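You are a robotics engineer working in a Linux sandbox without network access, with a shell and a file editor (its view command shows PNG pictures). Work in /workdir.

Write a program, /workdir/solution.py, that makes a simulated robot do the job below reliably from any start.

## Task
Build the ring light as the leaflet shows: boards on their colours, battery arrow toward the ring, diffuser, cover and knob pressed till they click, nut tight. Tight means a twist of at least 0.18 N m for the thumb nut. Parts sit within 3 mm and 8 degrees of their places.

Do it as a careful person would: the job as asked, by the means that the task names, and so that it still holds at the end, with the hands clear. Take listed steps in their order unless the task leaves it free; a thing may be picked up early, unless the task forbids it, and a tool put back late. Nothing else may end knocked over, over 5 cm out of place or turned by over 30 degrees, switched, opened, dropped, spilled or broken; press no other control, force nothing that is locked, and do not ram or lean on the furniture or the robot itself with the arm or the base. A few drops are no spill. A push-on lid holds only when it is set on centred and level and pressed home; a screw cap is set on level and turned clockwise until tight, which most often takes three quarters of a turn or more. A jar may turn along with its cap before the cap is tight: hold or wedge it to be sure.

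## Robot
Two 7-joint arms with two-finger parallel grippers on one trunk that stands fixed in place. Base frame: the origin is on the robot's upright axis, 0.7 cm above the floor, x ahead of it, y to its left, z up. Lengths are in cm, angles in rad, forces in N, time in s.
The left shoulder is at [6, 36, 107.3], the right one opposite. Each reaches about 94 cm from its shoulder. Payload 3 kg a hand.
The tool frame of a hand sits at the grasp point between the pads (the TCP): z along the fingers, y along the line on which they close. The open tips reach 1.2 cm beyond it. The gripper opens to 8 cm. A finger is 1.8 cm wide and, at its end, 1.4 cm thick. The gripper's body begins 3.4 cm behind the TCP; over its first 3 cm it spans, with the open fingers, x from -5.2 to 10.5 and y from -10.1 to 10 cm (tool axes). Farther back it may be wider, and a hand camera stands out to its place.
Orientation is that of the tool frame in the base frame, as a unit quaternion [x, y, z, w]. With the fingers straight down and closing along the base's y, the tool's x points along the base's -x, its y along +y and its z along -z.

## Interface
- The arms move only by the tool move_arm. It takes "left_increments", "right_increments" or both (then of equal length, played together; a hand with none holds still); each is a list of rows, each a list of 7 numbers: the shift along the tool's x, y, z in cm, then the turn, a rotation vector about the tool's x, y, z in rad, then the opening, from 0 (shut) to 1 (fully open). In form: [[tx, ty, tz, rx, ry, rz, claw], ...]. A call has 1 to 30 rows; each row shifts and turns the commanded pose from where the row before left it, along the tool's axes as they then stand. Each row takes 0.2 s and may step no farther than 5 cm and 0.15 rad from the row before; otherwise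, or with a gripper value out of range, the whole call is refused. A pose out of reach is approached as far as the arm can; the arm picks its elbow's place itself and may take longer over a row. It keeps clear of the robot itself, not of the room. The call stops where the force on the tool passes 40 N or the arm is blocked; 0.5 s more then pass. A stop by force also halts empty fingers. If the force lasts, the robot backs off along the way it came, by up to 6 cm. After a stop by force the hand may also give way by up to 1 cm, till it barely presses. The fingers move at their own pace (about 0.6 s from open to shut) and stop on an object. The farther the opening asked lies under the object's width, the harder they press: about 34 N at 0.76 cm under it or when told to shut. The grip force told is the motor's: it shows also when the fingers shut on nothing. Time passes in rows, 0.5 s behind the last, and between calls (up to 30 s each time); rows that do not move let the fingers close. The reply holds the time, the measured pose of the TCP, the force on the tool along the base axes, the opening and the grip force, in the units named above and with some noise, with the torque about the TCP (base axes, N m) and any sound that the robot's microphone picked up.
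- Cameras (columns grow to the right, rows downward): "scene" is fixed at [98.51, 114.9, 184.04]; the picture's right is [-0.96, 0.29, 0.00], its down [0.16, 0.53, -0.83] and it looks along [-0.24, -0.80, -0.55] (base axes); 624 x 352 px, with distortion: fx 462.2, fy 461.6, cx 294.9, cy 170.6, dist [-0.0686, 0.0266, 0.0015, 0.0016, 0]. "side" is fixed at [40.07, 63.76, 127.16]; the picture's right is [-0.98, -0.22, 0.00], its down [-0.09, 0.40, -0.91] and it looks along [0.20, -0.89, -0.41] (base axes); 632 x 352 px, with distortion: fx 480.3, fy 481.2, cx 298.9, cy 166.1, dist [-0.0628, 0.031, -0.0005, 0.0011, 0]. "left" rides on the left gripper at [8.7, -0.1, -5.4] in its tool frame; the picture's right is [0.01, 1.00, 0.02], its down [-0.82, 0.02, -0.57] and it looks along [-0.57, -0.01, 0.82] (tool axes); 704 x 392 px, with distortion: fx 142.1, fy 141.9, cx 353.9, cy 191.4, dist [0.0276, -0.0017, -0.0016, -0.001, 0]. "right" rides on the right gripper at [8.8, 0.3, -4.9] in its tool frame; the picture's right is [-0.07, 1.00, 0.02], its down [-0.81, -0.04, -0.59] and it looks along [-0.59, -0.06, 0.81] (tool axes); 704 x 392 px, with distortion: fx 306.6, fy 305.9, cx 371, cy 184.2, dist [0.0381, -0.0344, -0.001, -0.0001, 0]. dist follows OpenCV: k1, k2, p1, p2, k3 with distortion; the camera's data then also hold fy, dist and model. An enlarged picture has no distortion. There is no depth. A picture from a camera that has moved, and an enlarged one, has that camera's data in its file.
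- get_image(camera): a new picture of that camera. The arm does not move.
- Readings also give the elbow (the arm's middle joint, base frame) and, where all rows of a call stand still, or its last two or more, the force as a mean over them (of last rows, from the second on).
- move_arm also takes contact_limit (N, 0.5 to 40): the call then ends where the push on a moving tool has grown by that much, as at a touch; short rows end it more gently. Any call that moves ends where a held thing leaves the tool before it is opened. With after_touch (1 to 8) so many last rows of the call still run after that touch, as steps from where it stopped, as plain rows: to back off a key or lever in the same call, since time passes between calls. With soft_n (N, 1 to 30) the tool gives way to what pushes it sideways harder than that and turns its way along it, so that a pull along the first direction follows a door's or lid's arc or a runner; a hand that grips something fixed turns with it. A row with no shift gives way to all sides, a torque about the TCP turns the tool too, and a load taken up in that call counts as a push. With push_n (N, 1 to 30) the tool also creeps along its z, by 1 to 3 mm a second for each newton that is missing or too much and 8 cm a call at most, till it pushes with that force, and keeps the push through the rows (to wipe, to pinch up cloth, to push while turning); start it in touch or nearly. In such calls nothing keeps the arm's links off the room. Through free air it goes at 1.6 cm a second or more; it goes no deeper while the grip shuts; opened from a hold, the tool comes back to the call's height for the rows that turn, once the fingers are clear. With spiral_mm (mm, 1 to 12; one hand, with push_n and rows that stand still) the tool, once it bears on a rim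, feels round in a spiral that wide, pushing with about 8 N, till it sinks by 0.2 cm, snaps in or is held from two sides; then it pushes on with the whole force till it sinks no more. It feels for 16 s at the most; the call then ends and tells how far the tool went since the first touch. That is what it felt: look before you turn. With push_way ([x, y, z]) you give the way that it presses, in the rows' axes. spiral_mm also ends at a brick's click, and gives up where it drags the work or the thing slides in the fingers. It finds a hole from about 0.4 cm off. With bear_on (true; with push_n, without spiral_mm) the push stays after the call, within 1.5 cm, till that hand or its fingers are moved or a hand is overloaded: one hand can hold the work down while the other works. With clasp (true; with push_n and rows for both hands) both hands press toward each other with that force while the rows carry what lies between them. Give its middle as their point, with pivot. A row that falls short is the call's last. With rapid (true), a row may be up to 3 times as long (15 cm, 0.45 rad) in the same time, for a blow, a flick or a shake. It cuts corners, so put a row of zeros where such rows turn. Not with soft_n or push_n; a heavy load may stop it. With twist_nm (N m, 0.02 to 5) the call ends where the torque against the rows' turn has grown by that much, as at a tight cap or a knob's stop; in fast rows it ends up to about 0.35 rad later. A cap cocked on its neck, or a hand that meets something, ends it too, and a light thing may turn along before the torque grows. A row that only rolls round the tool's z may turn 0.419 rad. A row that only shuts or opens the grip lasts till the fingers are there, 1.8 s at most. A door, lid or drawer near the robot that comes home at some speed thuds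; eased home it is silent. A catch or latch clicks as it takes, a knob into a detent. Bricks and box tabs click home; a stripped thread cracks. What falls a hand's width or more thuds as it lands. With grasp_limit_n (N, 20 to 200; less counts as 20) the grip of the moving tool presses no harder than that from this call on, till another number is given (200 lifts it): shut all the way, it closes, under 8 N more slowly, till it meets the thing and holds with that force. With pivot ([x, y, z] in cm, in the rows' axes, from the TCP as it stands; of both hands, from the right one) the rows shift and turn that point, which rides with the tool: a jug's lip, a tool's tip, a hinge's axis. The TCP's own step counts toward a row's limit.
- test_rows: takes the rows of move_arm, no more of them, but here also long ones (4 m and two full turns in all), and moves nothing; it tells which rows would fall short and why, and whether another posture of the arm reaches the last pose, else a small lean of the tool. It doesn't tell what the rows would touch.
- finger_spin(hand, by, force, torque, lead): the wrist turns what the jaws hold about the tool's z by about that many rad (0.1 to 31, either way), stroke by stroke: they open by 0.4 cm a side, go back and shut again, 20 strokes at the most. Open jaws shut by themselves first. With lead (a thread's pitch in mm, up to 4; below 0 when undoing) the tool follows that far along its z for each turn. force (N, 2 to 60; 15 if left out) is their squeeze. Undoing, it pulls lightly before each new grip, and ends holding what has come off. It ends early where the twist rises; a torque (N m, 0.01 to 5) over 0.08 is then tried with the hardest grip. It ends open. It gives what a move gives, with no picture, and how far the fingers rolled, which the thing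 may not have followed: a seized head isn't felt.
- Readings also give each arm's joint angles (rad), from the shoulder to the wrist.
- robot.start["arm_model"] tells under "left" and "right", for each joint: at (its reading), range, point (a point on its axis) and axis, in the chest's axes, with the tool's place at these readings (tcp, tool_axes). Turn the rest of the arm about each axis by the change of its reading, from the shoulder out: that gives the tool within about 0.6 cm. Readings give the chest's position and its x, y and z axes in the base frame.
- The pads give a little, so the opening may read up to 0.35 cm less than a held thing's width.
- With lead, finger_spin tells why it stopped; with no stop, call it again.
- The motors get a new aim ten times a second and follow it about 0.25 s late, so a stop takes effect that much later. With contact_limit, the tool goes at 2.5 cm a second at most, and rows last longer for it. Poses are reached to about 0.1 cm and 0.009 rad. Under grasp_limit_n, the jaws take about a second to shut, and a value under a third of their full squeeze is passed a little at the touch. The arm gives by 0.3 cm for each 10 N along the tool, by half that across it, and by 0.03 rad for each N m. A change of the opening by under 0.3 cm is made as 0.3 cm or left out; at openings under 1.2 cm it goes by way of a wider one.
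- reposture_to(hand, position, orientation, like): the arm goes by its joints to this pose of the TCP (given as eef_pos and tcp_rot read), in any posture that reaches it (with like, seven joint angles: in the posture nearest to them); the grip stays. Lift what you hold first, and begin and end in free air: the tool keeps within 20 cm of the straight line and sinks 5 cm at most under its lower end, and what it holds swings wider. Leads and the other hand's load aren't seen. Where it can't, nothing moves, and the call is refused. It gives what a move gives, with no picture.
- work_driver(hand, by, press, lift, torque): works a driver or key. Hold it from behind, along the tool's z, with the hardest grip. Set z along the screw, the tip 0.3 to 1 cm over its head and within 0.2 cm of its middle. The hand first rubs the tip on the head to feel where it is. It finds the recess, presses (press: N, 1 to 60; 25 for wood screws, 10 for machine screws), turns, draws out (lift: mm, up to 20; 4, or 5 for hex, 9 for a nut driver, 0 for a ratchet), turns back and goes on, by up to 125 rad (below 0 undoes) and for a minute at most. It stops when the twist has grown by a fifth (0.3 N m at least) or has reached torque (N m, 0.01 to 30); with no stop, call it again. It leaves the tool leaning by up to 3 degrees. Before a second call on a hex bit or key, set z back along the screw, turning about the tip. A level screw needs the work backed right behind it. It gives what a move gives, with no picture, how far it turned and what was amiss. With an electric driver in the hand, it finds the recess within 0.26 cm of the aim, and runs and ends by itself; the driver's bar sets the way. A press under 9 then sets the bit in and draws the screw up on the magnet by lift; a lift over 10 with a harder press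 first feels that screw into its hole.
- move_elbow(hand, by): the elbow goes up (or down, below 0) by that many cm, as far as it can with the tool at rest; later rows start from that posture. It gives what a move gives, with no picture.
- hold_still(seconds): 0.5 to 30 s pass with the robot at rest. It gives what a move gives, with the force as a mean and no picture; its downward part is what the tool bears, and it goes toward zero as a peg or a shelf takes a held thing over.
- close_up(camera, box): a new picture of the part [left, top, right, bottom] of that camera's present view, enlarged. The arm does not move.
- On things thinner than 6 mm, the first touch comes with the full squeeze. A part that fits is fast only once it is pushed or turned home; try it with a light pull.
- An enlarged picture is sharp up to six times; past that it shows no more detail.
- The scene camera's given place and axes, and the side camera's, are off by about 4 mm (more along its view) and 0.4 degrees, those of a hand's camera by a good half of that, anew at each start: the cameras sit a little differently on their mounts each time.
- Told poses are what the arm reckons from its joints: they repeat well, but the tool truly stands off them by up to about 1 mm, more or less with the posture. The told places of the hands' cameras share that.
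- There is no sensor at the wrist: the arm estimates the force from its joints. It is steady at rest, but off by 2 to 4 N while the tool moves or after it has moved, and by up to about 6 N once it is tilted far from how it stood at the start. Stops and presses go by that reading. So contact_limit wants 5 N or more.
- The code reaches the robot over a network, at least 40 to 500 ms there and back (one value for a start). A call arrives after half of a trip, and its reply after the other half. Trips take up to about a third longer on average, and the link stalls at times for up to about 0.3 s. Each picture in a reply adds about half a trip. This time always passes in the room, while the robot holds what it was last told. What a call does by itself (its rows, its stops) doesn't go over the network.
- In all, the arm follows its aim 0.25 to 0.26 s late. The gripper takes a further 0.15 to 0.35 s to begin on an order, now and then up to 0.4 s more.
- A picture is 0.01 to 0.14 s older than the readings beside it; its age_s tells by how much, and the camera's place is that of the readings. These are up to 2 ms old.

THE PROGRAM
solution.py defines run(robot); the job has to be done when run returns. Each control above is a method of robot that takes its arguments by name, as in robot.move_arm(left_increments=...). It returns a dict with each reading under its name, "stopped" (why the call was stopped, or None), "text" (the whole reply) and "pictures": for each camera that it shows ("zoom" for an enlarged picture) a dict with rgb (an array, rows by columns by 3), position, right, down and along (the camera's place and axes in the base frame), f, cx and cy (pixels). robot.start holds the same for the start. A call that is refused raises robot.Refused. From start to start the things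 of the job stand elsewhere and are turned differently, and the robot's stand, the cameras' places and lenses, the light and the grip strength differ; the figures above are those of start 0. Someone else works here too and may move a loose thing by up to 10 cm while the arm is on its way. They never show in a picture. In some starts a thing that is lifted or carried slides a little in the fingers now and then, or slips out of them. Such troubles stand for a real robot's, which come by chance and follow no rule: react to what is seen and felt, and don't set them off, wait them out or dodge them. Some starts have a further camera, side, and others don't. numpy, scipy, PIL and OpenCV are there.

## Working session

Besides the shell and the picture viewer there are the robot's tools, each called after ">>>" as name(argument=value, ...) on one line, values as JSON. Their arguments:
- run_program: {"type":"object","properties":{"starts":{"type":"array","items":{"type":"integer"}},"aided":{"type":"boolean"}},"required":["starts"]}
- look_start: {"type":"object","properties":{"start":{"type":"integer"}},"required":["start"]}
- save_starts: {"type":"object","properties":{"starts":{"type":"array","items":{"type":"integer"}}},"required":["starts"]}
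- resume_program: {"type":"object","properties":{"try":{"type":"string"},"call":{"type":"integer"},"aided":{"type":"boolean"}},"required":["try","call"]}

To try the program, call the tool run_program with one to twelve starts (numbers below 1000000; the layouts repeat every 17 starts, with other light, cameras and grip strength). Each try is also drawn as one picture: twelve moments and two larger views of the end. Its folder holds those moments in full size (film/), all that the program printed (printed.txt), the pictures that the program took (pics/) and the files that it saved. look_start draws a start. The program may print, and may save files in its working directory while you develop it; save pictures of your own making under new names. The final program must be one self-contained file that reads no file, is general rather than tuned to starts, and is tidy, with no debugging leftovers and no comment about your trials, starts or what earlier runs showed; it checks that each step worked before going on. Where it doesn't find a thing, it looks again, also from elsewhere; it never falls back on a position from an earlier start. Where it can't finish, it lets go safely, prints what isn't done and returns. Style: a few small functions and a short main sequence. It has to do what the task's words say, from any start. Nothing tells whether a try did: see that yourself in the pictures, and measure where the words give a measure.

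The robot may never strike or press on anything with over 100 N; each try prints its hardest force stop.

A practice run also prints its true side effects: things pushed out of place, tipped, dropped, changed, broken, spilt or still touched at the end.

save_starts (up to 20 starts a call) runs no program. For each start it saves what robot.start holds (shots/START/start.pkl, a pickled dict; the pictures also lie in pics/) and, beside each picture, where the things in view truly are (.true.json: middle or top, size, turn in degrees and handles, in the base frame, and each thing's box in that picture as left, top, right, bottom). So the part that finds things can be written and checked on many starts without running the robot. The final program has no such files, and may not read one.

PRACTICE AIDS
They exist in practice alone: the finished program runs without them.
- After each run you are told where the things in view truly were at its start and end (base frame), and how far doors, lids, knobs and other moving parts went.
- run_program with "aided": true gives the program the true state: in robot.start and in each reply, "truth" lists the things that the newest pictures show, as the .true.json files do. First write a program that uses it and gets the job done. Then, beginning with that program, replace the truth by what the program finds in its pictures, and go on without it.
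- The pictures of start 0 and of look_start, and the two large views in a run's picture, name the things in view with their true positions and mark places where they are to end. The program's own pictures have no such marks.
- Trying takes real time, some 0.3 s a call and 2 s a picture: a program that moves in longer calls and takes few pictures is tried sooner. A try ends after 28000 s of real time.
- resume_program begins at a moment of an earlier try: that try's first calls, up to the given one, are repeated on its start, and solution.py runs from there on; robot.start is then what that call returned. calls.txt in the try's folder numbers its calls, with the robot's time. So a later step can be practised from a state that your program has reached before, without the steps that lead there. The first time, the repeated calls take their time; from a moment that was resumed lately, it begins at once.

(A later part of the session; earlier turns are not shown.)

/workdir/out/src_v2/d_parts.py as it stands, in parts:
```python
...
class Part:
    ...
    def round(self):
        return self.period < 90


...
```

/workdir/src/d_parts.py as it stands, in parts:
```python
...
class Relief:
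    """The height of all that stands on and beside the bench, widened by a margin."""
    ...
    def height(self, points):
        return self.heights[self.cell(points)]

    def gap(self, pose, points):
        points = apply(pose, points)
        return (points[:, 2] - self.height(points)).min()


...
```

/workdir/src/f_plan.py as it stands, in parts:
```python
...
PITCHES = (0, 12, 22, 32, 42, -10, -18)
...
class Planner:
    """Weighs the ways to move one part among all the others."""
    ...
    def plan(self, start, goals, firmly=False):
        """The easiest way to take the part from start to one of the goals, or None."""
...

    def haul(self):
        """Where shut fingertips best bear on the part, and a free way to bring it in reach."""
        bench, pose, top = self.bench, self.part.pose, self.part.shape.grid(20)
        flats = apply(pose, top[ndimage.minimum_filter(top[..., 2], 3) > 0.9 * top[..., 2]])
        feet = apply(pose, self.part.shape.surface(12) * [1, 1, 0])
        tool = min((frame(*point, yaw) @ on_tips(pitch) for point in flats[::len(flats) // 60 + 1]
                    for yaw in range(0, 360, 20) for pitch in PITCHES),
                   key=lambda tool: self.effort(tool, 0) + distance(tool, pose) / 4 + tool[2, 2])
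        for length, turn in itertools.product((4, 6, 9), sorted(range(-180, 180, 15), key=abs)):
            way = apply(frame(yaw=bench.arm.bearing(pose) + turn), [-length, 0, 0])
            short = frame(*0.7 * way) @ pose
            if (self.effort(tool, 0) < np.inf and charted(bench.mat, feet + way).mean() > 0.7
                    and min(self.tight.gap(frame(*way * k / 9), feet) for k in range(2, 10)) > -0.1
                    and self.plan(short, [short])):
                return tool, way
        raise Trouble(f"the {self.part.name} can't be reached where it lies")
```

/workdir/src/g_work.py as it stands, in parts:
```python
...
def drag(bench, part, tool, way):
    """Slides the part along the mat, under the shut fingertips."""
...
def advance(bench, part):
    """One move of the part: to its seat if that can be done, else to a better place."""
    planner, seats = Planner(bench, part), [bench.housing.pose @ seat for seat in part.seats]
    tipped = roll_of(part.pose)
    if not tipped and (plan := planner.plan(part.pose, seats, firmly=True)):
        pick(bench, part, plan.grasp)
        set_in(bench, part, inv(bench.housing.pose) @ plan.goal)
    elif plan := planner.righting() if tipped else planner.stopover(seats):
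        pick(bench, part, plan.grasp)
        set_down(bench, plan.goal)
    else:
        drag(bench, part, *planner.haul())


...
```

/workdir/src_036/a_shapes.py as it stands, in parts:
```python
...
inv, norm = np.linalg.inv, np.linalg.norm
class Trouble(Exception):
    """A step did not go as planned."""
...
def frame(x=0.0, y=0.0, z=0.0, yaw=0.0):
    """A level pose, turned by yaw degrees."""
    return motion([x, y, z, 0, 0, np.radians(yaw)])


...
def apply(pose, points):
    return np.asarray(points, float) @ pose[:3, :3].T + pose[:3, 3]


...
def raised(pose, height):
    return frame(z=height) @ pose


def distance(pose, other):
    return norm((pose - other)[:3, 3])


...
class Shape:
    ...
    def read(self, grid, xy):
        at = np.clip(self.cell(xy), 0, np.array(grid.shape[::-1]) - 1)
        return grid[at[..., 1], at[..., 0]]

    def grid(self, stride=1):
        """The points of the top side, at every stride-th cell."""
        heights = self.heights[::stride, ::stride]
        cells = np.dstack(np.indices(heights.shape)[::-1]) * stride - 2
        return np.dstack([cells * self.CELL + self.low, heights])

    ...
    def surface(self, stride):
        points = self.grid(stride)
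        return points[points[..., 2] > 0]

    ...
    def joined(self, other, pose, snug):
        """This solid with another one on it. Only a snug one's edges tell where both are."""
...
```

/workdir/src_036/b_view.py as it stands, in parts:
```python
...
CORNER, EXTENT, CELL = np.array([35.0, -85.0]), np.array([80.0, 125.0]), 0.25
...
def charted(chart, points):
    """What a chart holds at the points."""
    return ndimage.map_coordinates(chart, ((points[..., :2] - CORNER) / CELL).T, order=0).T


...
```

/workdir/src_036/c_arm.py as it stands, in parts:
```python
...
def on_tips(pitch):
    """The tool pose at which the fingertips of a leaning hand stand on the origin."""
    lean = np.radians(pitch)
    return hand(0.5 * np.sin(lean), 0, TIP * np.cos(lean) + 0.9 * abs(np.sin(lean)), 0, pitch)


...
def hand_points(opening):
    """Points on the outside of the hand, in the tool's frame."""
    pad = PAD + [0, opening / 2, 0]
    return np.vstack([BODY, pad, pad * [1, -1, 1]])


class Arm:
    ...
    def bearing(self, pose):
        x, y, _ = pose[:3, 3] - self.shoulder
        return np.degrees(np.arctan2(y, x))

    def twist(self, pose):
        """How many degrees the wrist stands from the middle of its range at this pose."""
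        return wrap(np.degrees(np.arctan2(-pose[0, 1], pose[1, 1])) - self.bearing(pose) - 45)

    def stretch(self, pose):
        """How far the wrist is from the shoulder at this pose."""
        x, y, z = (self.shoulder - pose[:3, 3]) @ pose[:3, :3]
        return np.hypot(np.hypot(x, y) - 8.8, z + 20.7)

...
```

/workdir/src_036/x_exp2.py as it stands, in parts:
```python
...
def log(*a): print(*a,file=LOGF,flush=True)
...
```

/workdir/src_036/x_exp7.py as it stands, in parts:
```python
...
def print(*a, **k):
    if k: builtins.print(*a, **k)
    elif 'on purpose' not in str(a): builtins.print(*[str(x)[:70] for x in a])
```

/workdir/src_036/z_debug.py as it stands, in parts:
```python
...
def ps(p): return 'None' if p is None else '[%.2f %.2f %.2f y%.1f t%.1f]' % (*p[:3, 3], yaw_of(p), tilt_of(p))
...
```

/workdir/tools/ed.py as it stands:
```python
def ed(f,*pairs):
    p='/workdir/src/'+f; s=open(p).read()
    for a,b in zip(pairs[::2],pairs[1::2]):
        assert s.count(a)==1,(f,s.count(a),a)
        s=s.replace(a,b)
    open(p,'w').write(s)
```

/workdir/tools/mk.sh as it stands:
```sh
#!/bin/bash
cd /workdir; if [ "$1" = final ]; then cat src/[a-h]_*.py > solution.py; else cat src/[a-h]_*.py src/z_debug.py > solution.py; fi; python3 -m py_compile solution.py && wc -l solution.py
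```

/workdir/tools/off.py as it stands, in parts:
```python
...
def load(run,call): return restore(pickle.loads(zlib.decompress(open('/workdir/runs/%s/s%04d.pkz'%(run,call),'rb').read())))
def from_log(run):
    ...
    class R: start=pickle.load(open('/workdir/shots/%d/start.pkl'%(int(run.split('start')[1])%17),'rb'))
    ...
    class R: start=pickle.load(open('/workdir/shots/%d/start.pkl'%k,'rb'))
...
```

```bash
cd /workdir; grep -v "  fit " runs/037_start1111/log.txt | sed -n 33,50p | grep -v stock | cut -c1-200; grep -h -A3 "^  drag .* board" runs/0*/log.txt | grep -E "drag|bear|ease" | cut -c1-150 | head -40; grep -n "examine yellow" runs/037_start1111/log.txt | head -8 | cut -c1-60; grep -B3 "call 113 t=300" runs/037_start1111/log.txt | head -4 | cut -c1-100
```

```text
    bear [8] [] 7 F [-0.6 -0.5  7.9] tcp [ 93.59 -41.59  78.7 ] tw 139 Mz 0.01 w 0.00 
    ease [] [] 0 F [ 0.9  0.9 -1.7] tcp [ 84.59 -40.95  78.05] tw 139 Mz 0.05 w 0.00 
  examine housing [77.28 -9.34 76.30 y-97.3 t0.0] -> True [77.27 -9.32 76.30 y-97.3 t0.0] call 132 t=342 real 366
  examine yellow board [86.52 -41.47 76.30 y-144.9 t0.0] -> False [86.52 -41.47 76.30 y-144.9 t0.0] call 136 t=356 real 376
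  survey 0 call 136 t=356 real 376
  examine yellow board [95.75 -42.25 76.30 y-145.0 t0.0] -> True [95.58 -42.11 76.30 y-145.2 t0.0] call 150 t=393 real 413
  seat_taken None [14.52 -31.12 -1.00 y-137.9 t0.0]
  drag yellow board at [ 1.41 -1.51  1.84] pitch 42 twist 139 stretch 70.2 way [-8.98  0.61  0.  ] call 150 t=393 real 413
    bear [8] [] 8 F [-0.8  1.   7.3] tcp [ 93.65 -41.63  78.62] tw 139 Mz -0.12 w 0.00 
    ease [] [] 0 F [ 1.5 -1.1  0. ] tcp [ 84.69 -40.99  78.25] tw 139 Mz 0.09 w 0.00 
  examine housing [77.27 -9.32 76.30 y-97.3 t0.0] -> True [77.27 -9.33 76.30 y-97.3 t0.0] call 169 t=436 real 453
  examine yellow board [86.60 -41.49 76.30 y-145.2 t0.0] -> False [86.60 -41.49 76.30 y-145.2 t0.0] call 173 t=449 real 461
  survey 0 call 173 t=449 real 461
  examine yellow board [95.75 -42.25 76.30 y-145.0 t0.0] -> True [95.70 -42.09 76.30 y-144.8 t0.0] call 187 t=485 real 495
  seat_taken None [14.64 -31.09 -1.00 y-137.4 t0.0]
  free_hand w 8.01 call 187 t=485 real 496
  drag blue board at [-1.21 -5.63  1.89] pitch 42 twist 123 stretch 59.7 way [ 3.15 -3.11  0.  ] call 39 t=98 real 97
    bear [8] [] 10 F [-1.8 -1.   7.7] tcp [ 81.47 -47.25  77.1 ] tw 123 Mz 0.12 w 0.00 
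    ease [] [] 3 F [0.2 1.2 1.2] tcp [ 84.62 -50.28  77.12] tw 125 Mz -0.01 w 0.00 
  drag yellow board at [ 1.48 -0.85  1.89] pitch 42 twist 128 stretch 54.2 way [4.21 0.95 0.  ] call 137 t=251 real 271
    bear [8] [] 7 F [-3.2 -0.6  8.1] tcp [ 74.63 -52.33  77.9 ] tw 128 Mz 0.14 w 0.00 
    ease [] [] 1 F [-0.3 -0.1  0.3] tcp [ 78.79 -51.28  77.64] tw 127 Mz 0.10 w 0.00 
  drag yellow board at [ 1.41 -1.51  1.84] pitch 42 twist 139 stretch 70.1 way [-8.98  0.61  0.  ] call 75 t=206 real 234
    bear [8] [] 8 F [-2.3 -0.8  8.8] tcp [ 93.64 -41.6   78.76] tw 139 Mz 0.08 w 0.00 
    ease [] [] 0 F [-0.1 -0.3 -1.4] tcp [ 84.5  -40.97  77.98] tw 139 Mz -0.03 w 0.00 
  drag yellow board at [ 1.41 -1.51  1.84] pitch 42 twist 139 stretch 70.2 way [-8.98  0.61  0.  ] call 113 t=300 real 325
    bear [8] [] 7 F [-0.6 -0.5  7.9] tcp [ 93.59 -41.59  78.7 ] tw 139 Mz 0.01 w 0.00 
    ease [] [] 0 F [ 0.9  0.9 -1.7] tcp [ 84.59 -40.95  78.05] tw 139 Mz 0.05 w 0.00 
  drag yellow board at [ 1.41 -1.51  1.84] pitch 42 twist 139 stretch 70.2 way [-8.98  0.61  0.  ] call 150 t=393 real 413
    bear [8] [] 8 F [-0.8  1.   7.3] tcp [ 93.65 -41.63  78.62] tw 139 Mz -0.12 w 0.00 
    ease [] [] 0 F [ 1.5 -1.1  0. ] tcp [ 84.69 -40.99  78.25] tw 139 Mz 0.09 w 0.00 
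27:  examine yellow board [87.95 -47.36 76.35 y-144.5 t0.0] 
45:  examine yellow board [87.87 -47.40 76.30 y-144.3 t0.0] 
57:  examine yellow board [95.50 -42.00 76.30 y-145.0 t0.0] 
66:  examine yellow board [86.46 -41.45 76.30 y-144.9 t0.0] 
77:  examine yellow board [95.50 -42.00 76.30 y-145.0 t0.0] 
86:  examine yellow board [86.52 -41.47 76.30 y-144.9 t0.0] 
98:  examine yellow board [95.75 -42.25 76.30 y-145.0 t0.0] 
107:  examine yellow board [86.60 -41.49 76.30 y-145.2 t0.0]
      fit 45 build_in v5 dof4 q0.51 n931 mm [-8.2  2.2 -8.7] deg [ 0.   0.  -2.2]
      fit 46 build_in v5 dof4 q0.14 n308 mm [10.3  9.   0.8] deg [ 0.  -0.  -9.6]
      fit 47 examine x1 dof4 q0.95 n611 [95.50 -42.08 76.27 y-144.9 t0.0]
  examine yellow board [95.50 -42.00 76.30 y-145.0 t0.0] -> True [95.50 -42.08 76.30 y-144.9 t0.0] c
```

```bash
cd /workdir && ls tools; grep -l haul tools/*.py /tmp/*.py 2>/dev/null | xargs wc -l; for f in $(grep -l haul tools/*.py | tail -1); do cat $f; done
```

```text
base.py
cal.py
cal1.py
easel.py
ed.py
ins.py
jolts.py
lg.sh
lib0.py
mk.sh
mkres.py
mont.py
moves.py
off.py
prof.py
seats.py
sh.sh
summ.py
t1.py
t10.py
t11.py
t12.py
t13.py
t14.py
t15.py
t19.py
t2.py
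t3.py
t4.py
t5.py
t6.py
t6.sh
t7.py
t8.py
t9.py
tq.py
tracks.py
tri.py
truths.py
v1.py
   3 tools/t13.py
  24 tools/t6.py
  27 total
from off import *
rng=np.random.default_rng(int(sys.argv[1])); R={}
for run in sys.argv[2:]:
    b=from_log(run); o=[]
    while b.loose:
        p=b.loose[0]; home=p.pose; seats=[b.housing.pose@s for s in p.seats]; pl=Planner(b,p); t0=time.time(); n=0
        for k in range(300):
            a=rng.uniform(0,6.3); p.pose=home if k==0 else frame(*rng.uniform(3,10)*np.array([np.cos(a),np.sin(a)]))@home
            pts=apply(p.pose,p.shape.surface(8))
            if k and (pl.tight.height(pts).max()>b.level+.05 or p.pose[1,3]<-84 or not b.mat[tuple(((p.pose[:2,3]-CORNER)/CELL).astype(int).clip(0,[319,499]))]): continue
            q=pl.plan(p.pose,seats,True); r='D' if q else 'S' if pl.stopover(seats) else 'X'
            if r=='X':
                try:
                    tool,way=pl.haul(); old=p.pose; p.pose=frame(*way)@old; r='H' if pl.plan(p.pose,seats,True) or pl.stopover(seats) else 'X'; p.pose=old
                except Trouble: pass
            if k==0: o.append(r); q0=q
            else: R.setdefault(p.name,[]).append(r)
            if r=='X': print(run,p.name,ps(p.pose),'r %.1f'%norm((p.pose[:3,3]-b.arm.shoulder)[:2]),'easel',apply(inv(b.easel.pose),p.pose[:3,3])[:2],'pickable' if pl.plan(p.pose,[p.pose]) else '')
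            n+=1
            if n>8: break
        i=int(np.argmin([distance(q0.goal,s) for s in seats])) if q0 else 0
        b.housing.shape=b.housing.shape.joined(p.shape,p.seats.pop(i),False); b.loose.pop(0)
    print(run,''.join(o),flush=True)
print({k:[v.count(c) for c in 'DSHX'] for k,v in R.items()})
```

```bash
cd /workdir && python3 - <<'E'
import re,glob,numpy as np
# every logged displacement by the other person: before -> after
for f in sorted(glob.glob('runs/0*/log.txt')):
    L=[l for l in open(f) if not l.startswith('      fit')]
    for i,l in enumerate(L):
        m=re.match(r'  TROUBLE in pick the (.*) is no longer',l)
        if not m: continue
        pat=r'  examine %s \[.*?\] -> True \[(\S+) (\S+) (\S+) y(\S+)'%m[1]
        a=[re.match(pat,x) for x in L[:i]]; a=[x for x in a if x]; b=[re.match(pat,x) for x in L[i:]]; b=[x for x in b if x]
        if a and b:
            p,q=(np.array(list(map(float,x.groups()))) for x in (a[-1],b[0]))
            if np.hypot(*(q-p)[:2])>.5: print(f[5:-8],m[1],p[:2],q[:2],'d %.1f'%np.hypot(*(q-p)[:2]),'r %.1f'%np.hypot(q[0]-6,q[1]+36),'dyaw %.0f'%(q[3]-p[3]))
E
```

```text
018_start1 battery [ 64.39 -36.36] [ 62.57 -42.29] d 6.2 r 56.9 dyaw 1
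018_start5 blue board [ 80.06 -55.22] [ 71.95 -51.91] d 8.8 r 67.8 dyaw 1
019_start6 diffuser [75.07 14.52] [77.09 12.28] d 3.0 r 85.9 dyaw 0
019_start8 yellow board [ 63.08 -53.64] [ 65.44 -47.42] d 6.7 r 60.5 dyaw -3
020_start7 blue board [ 70.21 -37.4 ] [ 68.29 -46.49] d 9.3 r 63.2 dyaw -2
022_start11 battery [ 62.37 -37.12] [ 64.95 -43.61] d 7.0 r 59.4 dyaw -2
023_start173 blue board [ 54.92 -55.05] [ 63.7  -56.11] d 8.8 r 61.1 dyaw -1
023_start174 battery [ 60.36 -42.87] [ 62.16 -49.32] d 6.7 r 57.7 dyaw 5
023_start176 yellow board [ 78.84 -46.61] [ 81.03 -41.01] d 6.0 r 75.2 dyaw 357
023_start179 blue board [ 68.7  -47.92] [ 72.7  -43.36] d 6.1 r 67.1 dyaw 2
024_start187 blue board [ 68.36 -57.31] [ 61.58 -57.56] d 6.8 r 59.6 dyaw 1
024_start198 cradle [61.71 -1.96] [66.86 -0.51] d 5.4 r 70.5 dyaw -1
024_start201 yellow board [ 86.73 -51.41] [ 94.57 -50.33] d 7.9 r 89.7 dyaw -5
026_start194 knob [ 82.5  -39.61] [ 74.76 -42.2 ] d 8.2 r 69.0 dyaw 0
026_start307 blue board [ 71.58 -50.25] [ 80.13 -46.86] d 9.2 r 74.9 dyaw -1
033_start198 cover [ 84.16 -35.82] [ 84.77 -28.16] d 7.7 r 79.2 dyaw -0
033_start315 blue board [ 60.66 -43.88] [ 68.97 -41.36] d 8.7 r 63.2 dyaw -4
037_start1107 yellow board [ 68.28 -52.32] [ 74.42 -52.13] d 6.1 r 70.3 dyaw 0
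037_start1111 yellow board [ 87.91 -47.35] [ 95.44 -42.05] d 9.2 r 89.6 dyaw -1
```

```bash
cd /workdir && PYTHONPATH=tools python3 - <<'E'
s=open('src/f_plan.py').read()
i=s.index('    def haul(self):')
s=s[:i]+'''    def foothold(self):
        """The hand's pose with its shut fingertips, and nothing else, on a flat of the part."""
        def cost(tool):
            effort = self.effort(tool, 0) + distance(tool, pose) / 4 + tool[2, 2]
            return effort if effort < np.inf and relief.gap(tool, hand_points(0)) > -0.1 else np.inf

        pose, top, relief = self.part.pose, self.part.shape.grid(20), Relief(self.bench, 0.3)
        flats = apply(pose, top[ndimage.minimum_filter(top[..., 2], 3) > 0.9 * top[..., 2]])
        tool = min((frame(*point, yaw) @ on_tips(pitch) for point in flats[::len(flats) // 60 + 1]
                    for yaw in range(0, 360, 20) for pitch in (*PITCHES, 50)), key=cost)
        if cost(tool) == np.inf:
            raise Trouble(f"the {self.part.name} can't be reached where it lies")
        return tool

    def haul(self):
        """A free way along the mat that brings the part within reach or, at least, nearer."""
        bench, pose = self.bench, self.part.pose
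        feet = apply(pose, self.part.shape.surface(12) * [1, 1, 0])
        ways = [apply(frame(yaw=bench.arm.bearing(pose) + turn), [-length, 0, 0])
                for length in (4, 6, 9, 12) for turn in sorted(range(-180, 180, 15), key=abs)]
        ways = [way for way in ways if charted(bench.mat, feet + way).mean() > 0.7
                and min(self.tight.gap(frame(*way * k / 9), feet) for k in range(2, 10)) > -0.1]
        if not ways:
            raise Trouble(f"the {self.part.name} is hemmed in")
        for way in ways:
            short = frame(*0.7 * way) @ pose
            if self.plan(short, [short]):
                return way
        return ways[0]
'''
open('src/f_plan.py','w').write(s)
from ed import ed
ed('g_work.py','drag(bench, part, *planner.haul())','drag(bench, part, planner.foothold(), planner.haul())')
E
cat > /tmp/t24.py <<'E'
exec(open('/workdir/tools/off.py').read())
for c in (75,187):
    b=load('037_start1111',c); p=b.loose[0]; t=time.time(); pl=Planner(b,p); tool=pl.foothold(); way=pl.haul()
    print(ps(p.pose),(inv(p.pose)@tool)[:3,3],np.degrees(np.arcsin(tool[2,0])),b.arm.twist(tool),b.arm.stretch(tool),way,time.time()-t)
    print([round(float(Relief(b,.1,p).gap(frame(*way*k/9)@tool,hand_points(0))),2) for k in range(10)])
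E
python3 /tmp/t24.py
```

```text
[95.44 -42.05 76.30 y-144.9 t0.0] [ 0.41 -3.51  1.84] 42.0 137.30244118874282 69.68953131908683 [-8.98  0.61  0.  ] 0.3933830261230469
[0.26, 0.26, 0.26, 0.03, 0.03, 0.03, 0.03, 0.03, 0.26, 0.26]
[95.70 -42.09 76.30 y-144.8 t0.0] [ 0.41 -3.51  1.84] 42.0 137.32528948148342 69.9305434134636 [-11.97   0.81   0.  ] 0.41086816787719727
[0.26, 0.26, 0.26, 0.03, 0.03, 0.03, 0.03, 0.26, 0.26, 0.26]
```

```bash
cd /workdir && PYTHONPATH=tools python3 - <<'E'
from ed import ed
ed('f_plan.py','''    def haul(self):
        """A free way along the mat that brings the part within reach or, at least, nearer."""
        bench, pose = self.bench, self.part.pose
        feet = apply(pose, self.part.shape.surface(12) * [1, 1, 0])
''','''    def haul(self):
        """A foothold, and a free way along the mat: if there is one, to where it can be gripped."""
        bench, pose, tool = self.bench, self.part.pose, self.foothold()
        feet = apply(pose, self.part.shape.surface(12) * [1, 1, 0])
        train = np.vstack([feet, apply(raised(tool, -0.1), hand_points(0))])
''','frame(*way * k / 9), feet)','frame(*way * k / 9), train)','                return way\n        return ways[0]','                return tool, way\n        return tool, ways[0]')
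ed('g_work.py','drag(bench, part, planner.foothold(), planner.haul())','drag(bench, part, *planner.haul())')
E
cat tools/mkres.py; cat > /tmp/t25.py <<'E'
exec(open('/workdir/tools/off.py').read())
rng=np.random.default_rng(1); R={}
for run in sys.argv[1:]:
    b=from_log(run)
    while b.loose:
        p=b.loose[0]; home=p.pose; seats=[b.housing.pose@s for s in p.seats]; pl=Planner(b,p); n=0
        far=norm((home[:3,3]-b.arm.shoulder)[:2])>76
        for k in range(300 if far else 0):
            a=rng.uniform(0,6.3); p.pose=frame(*rng.uniform(5,10)*np.array([np.cos(a),np.sin(a)]))@home
            pts=apply(p.pose,p.shape.surface(8))
            if pl.tight.height(pts).max()>b.level+.05 or not b.mat[tuple(((p.pose[:2,3]-CORNER)/CELL).astype(int).clip(0,[319,499]))]: continue
            r='X'; first=p.pose
            for hauls in range(4):
                if pl.plan(p.pose,[p.pose]): r=str(hauls); break
                try: tool,way=pl.haul(); p.pose=frame(*way)@p.pose
                except Trouble as e: why=str(e)[-22:]; break
            else: why='loop'
            R.setdefault(p.name,[]).append(r)
            if r=='X': print(run,p.name,ps(first),'r %.1f'%norm((first[:3,3]-b.arm.shoulder)[:2]),'easel',apply(inv(b.easel.pose),first[:3,3])[:2],why,flush=True)
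            n+=1
            if n>11: break
        b.housing.shape=b.housing.shape.joined(p.shape,p.seats.pop(0),False); b.loose.pop(0)
print({k:[v.count(c) for c in '0123X'] for k,v in R.items()})
E
time timeout 560 python3 /tmp/t25.py $(cd runs; ls -d 033_start*) 037_start1111
```

```text
# mkres.py run call [extra.py]: solution.py that resumes from the saved state
import sys,glob,base64
s=''.join(open(f).read() for f in sorted(glob.glob('/workdir/src/[a-h]_*.py'))+['/workdir/src/z_debug.py'])
d=base64.b64encode(open('/workdir/runs/%s/s%04d.pkz'%(sys.argv[1],int(sys.argv[2])),'rb').read()).decode()
s+='''
STATE=%r
def body(b):
    for _ in range(%s):
        if b.loose: build_in(b,b.loose[0])
def run(robot):
    b=restore(pickle.loads(zlib.decompress(base64.b64decode(STATE))),Spy(robot))
    try: body(b)
    except Exception: log(traceback.format_exc()); print(traceback.format_exc()[-300:])
    log('END',now())
'''%(d,sys.argv[3] if len(sys.argv)>3 and sys.argv[3].isdigit() else 1)
if len(sys.argv)>3 and not sys.argv[3].isdigit(): s+=open(sys.argv[3]).read()
open('/workdir/solution.py','w').write(s)
033_start201 yellow board [95.58 -47.47 75.98 y3.9 t0.0] r 90.3 easel [  5.61 -27.9 ]  reached where it lies
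033_start314 blue board [94.82 -57.00 76.08 y-158.2 t0.0] r 91.3 easel [  3.19 -38.97]  reached where it lies
033_start314 blue board [96.79 -55.30 76.08 y-158.2 t0.0] r 92.8 easel [  5.24 -37.38]  reached where it lies
033_start314 knob [93.50 -41.16 76.08 y5.0 t0.0] r 87.7 easel [  2.7  -23.08]  reached where it lies
033_start316 yellow board [96.34 -44.04 76.30 y-152.3 t0.0] r 90.7 easel [  2.35 -35.65]  reached where it lies
033_start318 blue board [96.49 -51.32 75.87 y-1.3 t0.0] r 91.8 easel [  5.58 -30.11]  reached where it lies
033_start318 blue board [97.37 -51.18 75.87 y-1.3 t0.0] r 92.6 easel [  6.47 -29.98]  reached where it lies
033_start321 blue board [97.44 -54.82 76.35 y-137.8 t0.0] r 93.4 easel [  6.34 -33.94]  reached where it lies
033_start321 blue board [95.91 -49.74 76.35 y-137.8 t0.0] r 91.0 easel [  4.9  -28.83]  reached where it lies
033_start322 yellow board [95.21 -50.77 74.56 y168.2 t0.0] r 90.4 easel [  4.22 -32.22]  reached where it lies
033_start322 yellow board [94.60 -53.74 74.56 y168.2 t0.0] r 90.4 easel [  3.49 -35.17]  reached where it lies
037_start1111 yellow board [97.17 -44.09 76.30 y-144.5 t0.0] r 91.5 easel [  5.51 -31.62]  reached where it lies
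{'blue board': [75, 15, 0, 0, 6], 'diffuser': [127, 16, 1, 0, 0], 'cover': [120, 0, 0, 0, 0], 'knob': [136, 7, 0, 0, 1], 'yellow board': [44, 23, 0, 0, 5]}
real	0m58.920s
user	1m18.915s
sys	0m1.135s
```

```bash
cd /workdir && python3 tools/mkres.py 037_start1111 75 1 && python3 -m py_compile solution.py && sed -n 74,77p runs/037_start1111/calls.txt
```

```text
74 205.6 s move_arm
75 206.0 s close_up
76 214.0 s move_arm
77 215.9 s move_arm
```

>>> resume_program(try="037_start1111", call=75)

```text
start 1111: the program ran to its end; ended at 350 s after 78 calls; force stops 0; side effects: none; picture: runs/038_start1111/film.png
truly, at the start (base frame, cm): ring light housing middle [76.5, -15.4, 77.9], turned -97.0 degrees; yellow light board middle [88.7, -46.8, 77.1], turned 126.0 degrees; blue light board middle [73.3, -48.0, 77.1], turned -97.0 degrees; yellow light board middle [79.8, -46.5, 77.1], turned 92.0 degrees; blue light board middle [63.8, -48.5, 77.1], turned 61.0 degrees; battery pack middle [66.7, -29.5, 77.3], turned -19.0 degrees; phone cradle middle [61.5, 3.1, 78.2], turned -31.0 degrees; battery cover middle [84.3, -27.1, 77.5], turned 73.0 degrees; diffuser ring middle [75.0, 14.6, 77.3], turned 75.0 degrees; thumb nut middle [64.9, -21.8, 77.0], turned -86.0 degrees; dimmer knob middle [86.6, -34.3, 77.1], turned 121.0 degrees; pair of orange shorts middle [66.9, 48.4, 95.2], its own corners (two of the hem, then the upper outer ends) [[62.6, 49.1, 92.0], [64.0, 37.2, 92.0], [74.9, 37.0, 92.3], [76.4, 51.3, 92.1]], the middle of its top edge [69.7, 40.8, 92.0], 18% lying open; green backdrop board middle [83.6, -13.9, 75.8], turned -88.0 degrees
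truly, at the end (base frame, cm): ring light housing middle [76.5, -15.4, 77.9], turned -97.0 degrees; yellow light board middle [70.0, -8.5, 78.1], turned 83.0 degrees; blue light board middle [73.3, -48.0, 77.1], turned -97.0 degrees; yellow light board middle [79.8, -46.5, 77.1], turned 92.0 degrees; blue light board middle [63.8, -48.5, 77.1], turned 61.0 degrees; battery pack middle [66.7, -29.5, 77.3], turned -19.0 degrees; phone cradle middle [61.5, 3.1, 78.2], turned -31.0 degrees; battery cover middle [84.3, -27.1, 77.5], turned 73.0 degrees; diffuser ring middle [75.0, 14.6, 77.3], turned 75.0 degrees; thumb nut middle [64.9, -21.8, 77.0], turned -86.0 degrees; dimmer knob middle [86.5, -34.3, 77.1], turned 121.0 degrees; green backdrop board middle [83.6, -13.9, 75.8], turned -88.0 degrees; ring light leaflet middle [99.1, -13.2, 89.1], turned -88.0 degrees; pair of orange shorts middle [66.9, 48.4, 95.2], its own corners (two of the hem, then the upper outer ends) [[62.6, 49.1, 92.0], [64.0, 37.2, 92.0], [74.9, 37.0, 92.3], [76.4, 51.3, 92.1]], the middle of its top edge [69.7, 40.8, 92.0], 18% lying open
```

```bash
cd /workdir && grep -v "  fit " runs/038_start1111/log.txt | grep -E "drag|examine yellow|TROUBLE|seat_taken" | cut -c1-170; tools/mk.sh final && awk 'length>100' solution.py | wc -l; grep -nE "log\(|truth|open\(|DEBUG|pickle" solution.py; python3 -m pyflakes solution.py 2>&1 | head; cp solution.py out/solution_039_final.py
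```

```text
  examine yellow board [95.44 -42.05 76.30 y-144.9 t0.0] -> True [95.46 -42.05 76.30 y-144.9 t0.0] call 83 t=227 real 155
  seat_taken None [14.37 -31.11 -1.00 y-137.6 t0.0]
  drag yellow board at [ 0.41 -3.51  1.84] pitch 42 twist 137 stretch 69.7 way [-8.98  0.61  0.  ] call 83 t=227 real 155
  examine yellow board [86.48 -41.45 76.30 y-144.9 t0.0] -> True [86.63 -41.52 76.30 y-144.7 t0.0] call 108 t=282 real 230
  seat_taken None [5.29 -31.71 -1.00 y-137.4 t0.0]
  examine yellow board [68.97 -8.31 77.27 y172.6 t0.1] -> True [69.04 -8.33 77.30 y172.8 t0.0] call 153 t=350 real 310
  seat_taken 1 [0.03 0.06 0.03 y0.1 t0.0]
1538 solution.py
0
472:    red, green, blue = np.moveaxis(np.log(sample(view.rgb, pixels) + 4), 2, 0)
python3.13: No module named pyflakes
```

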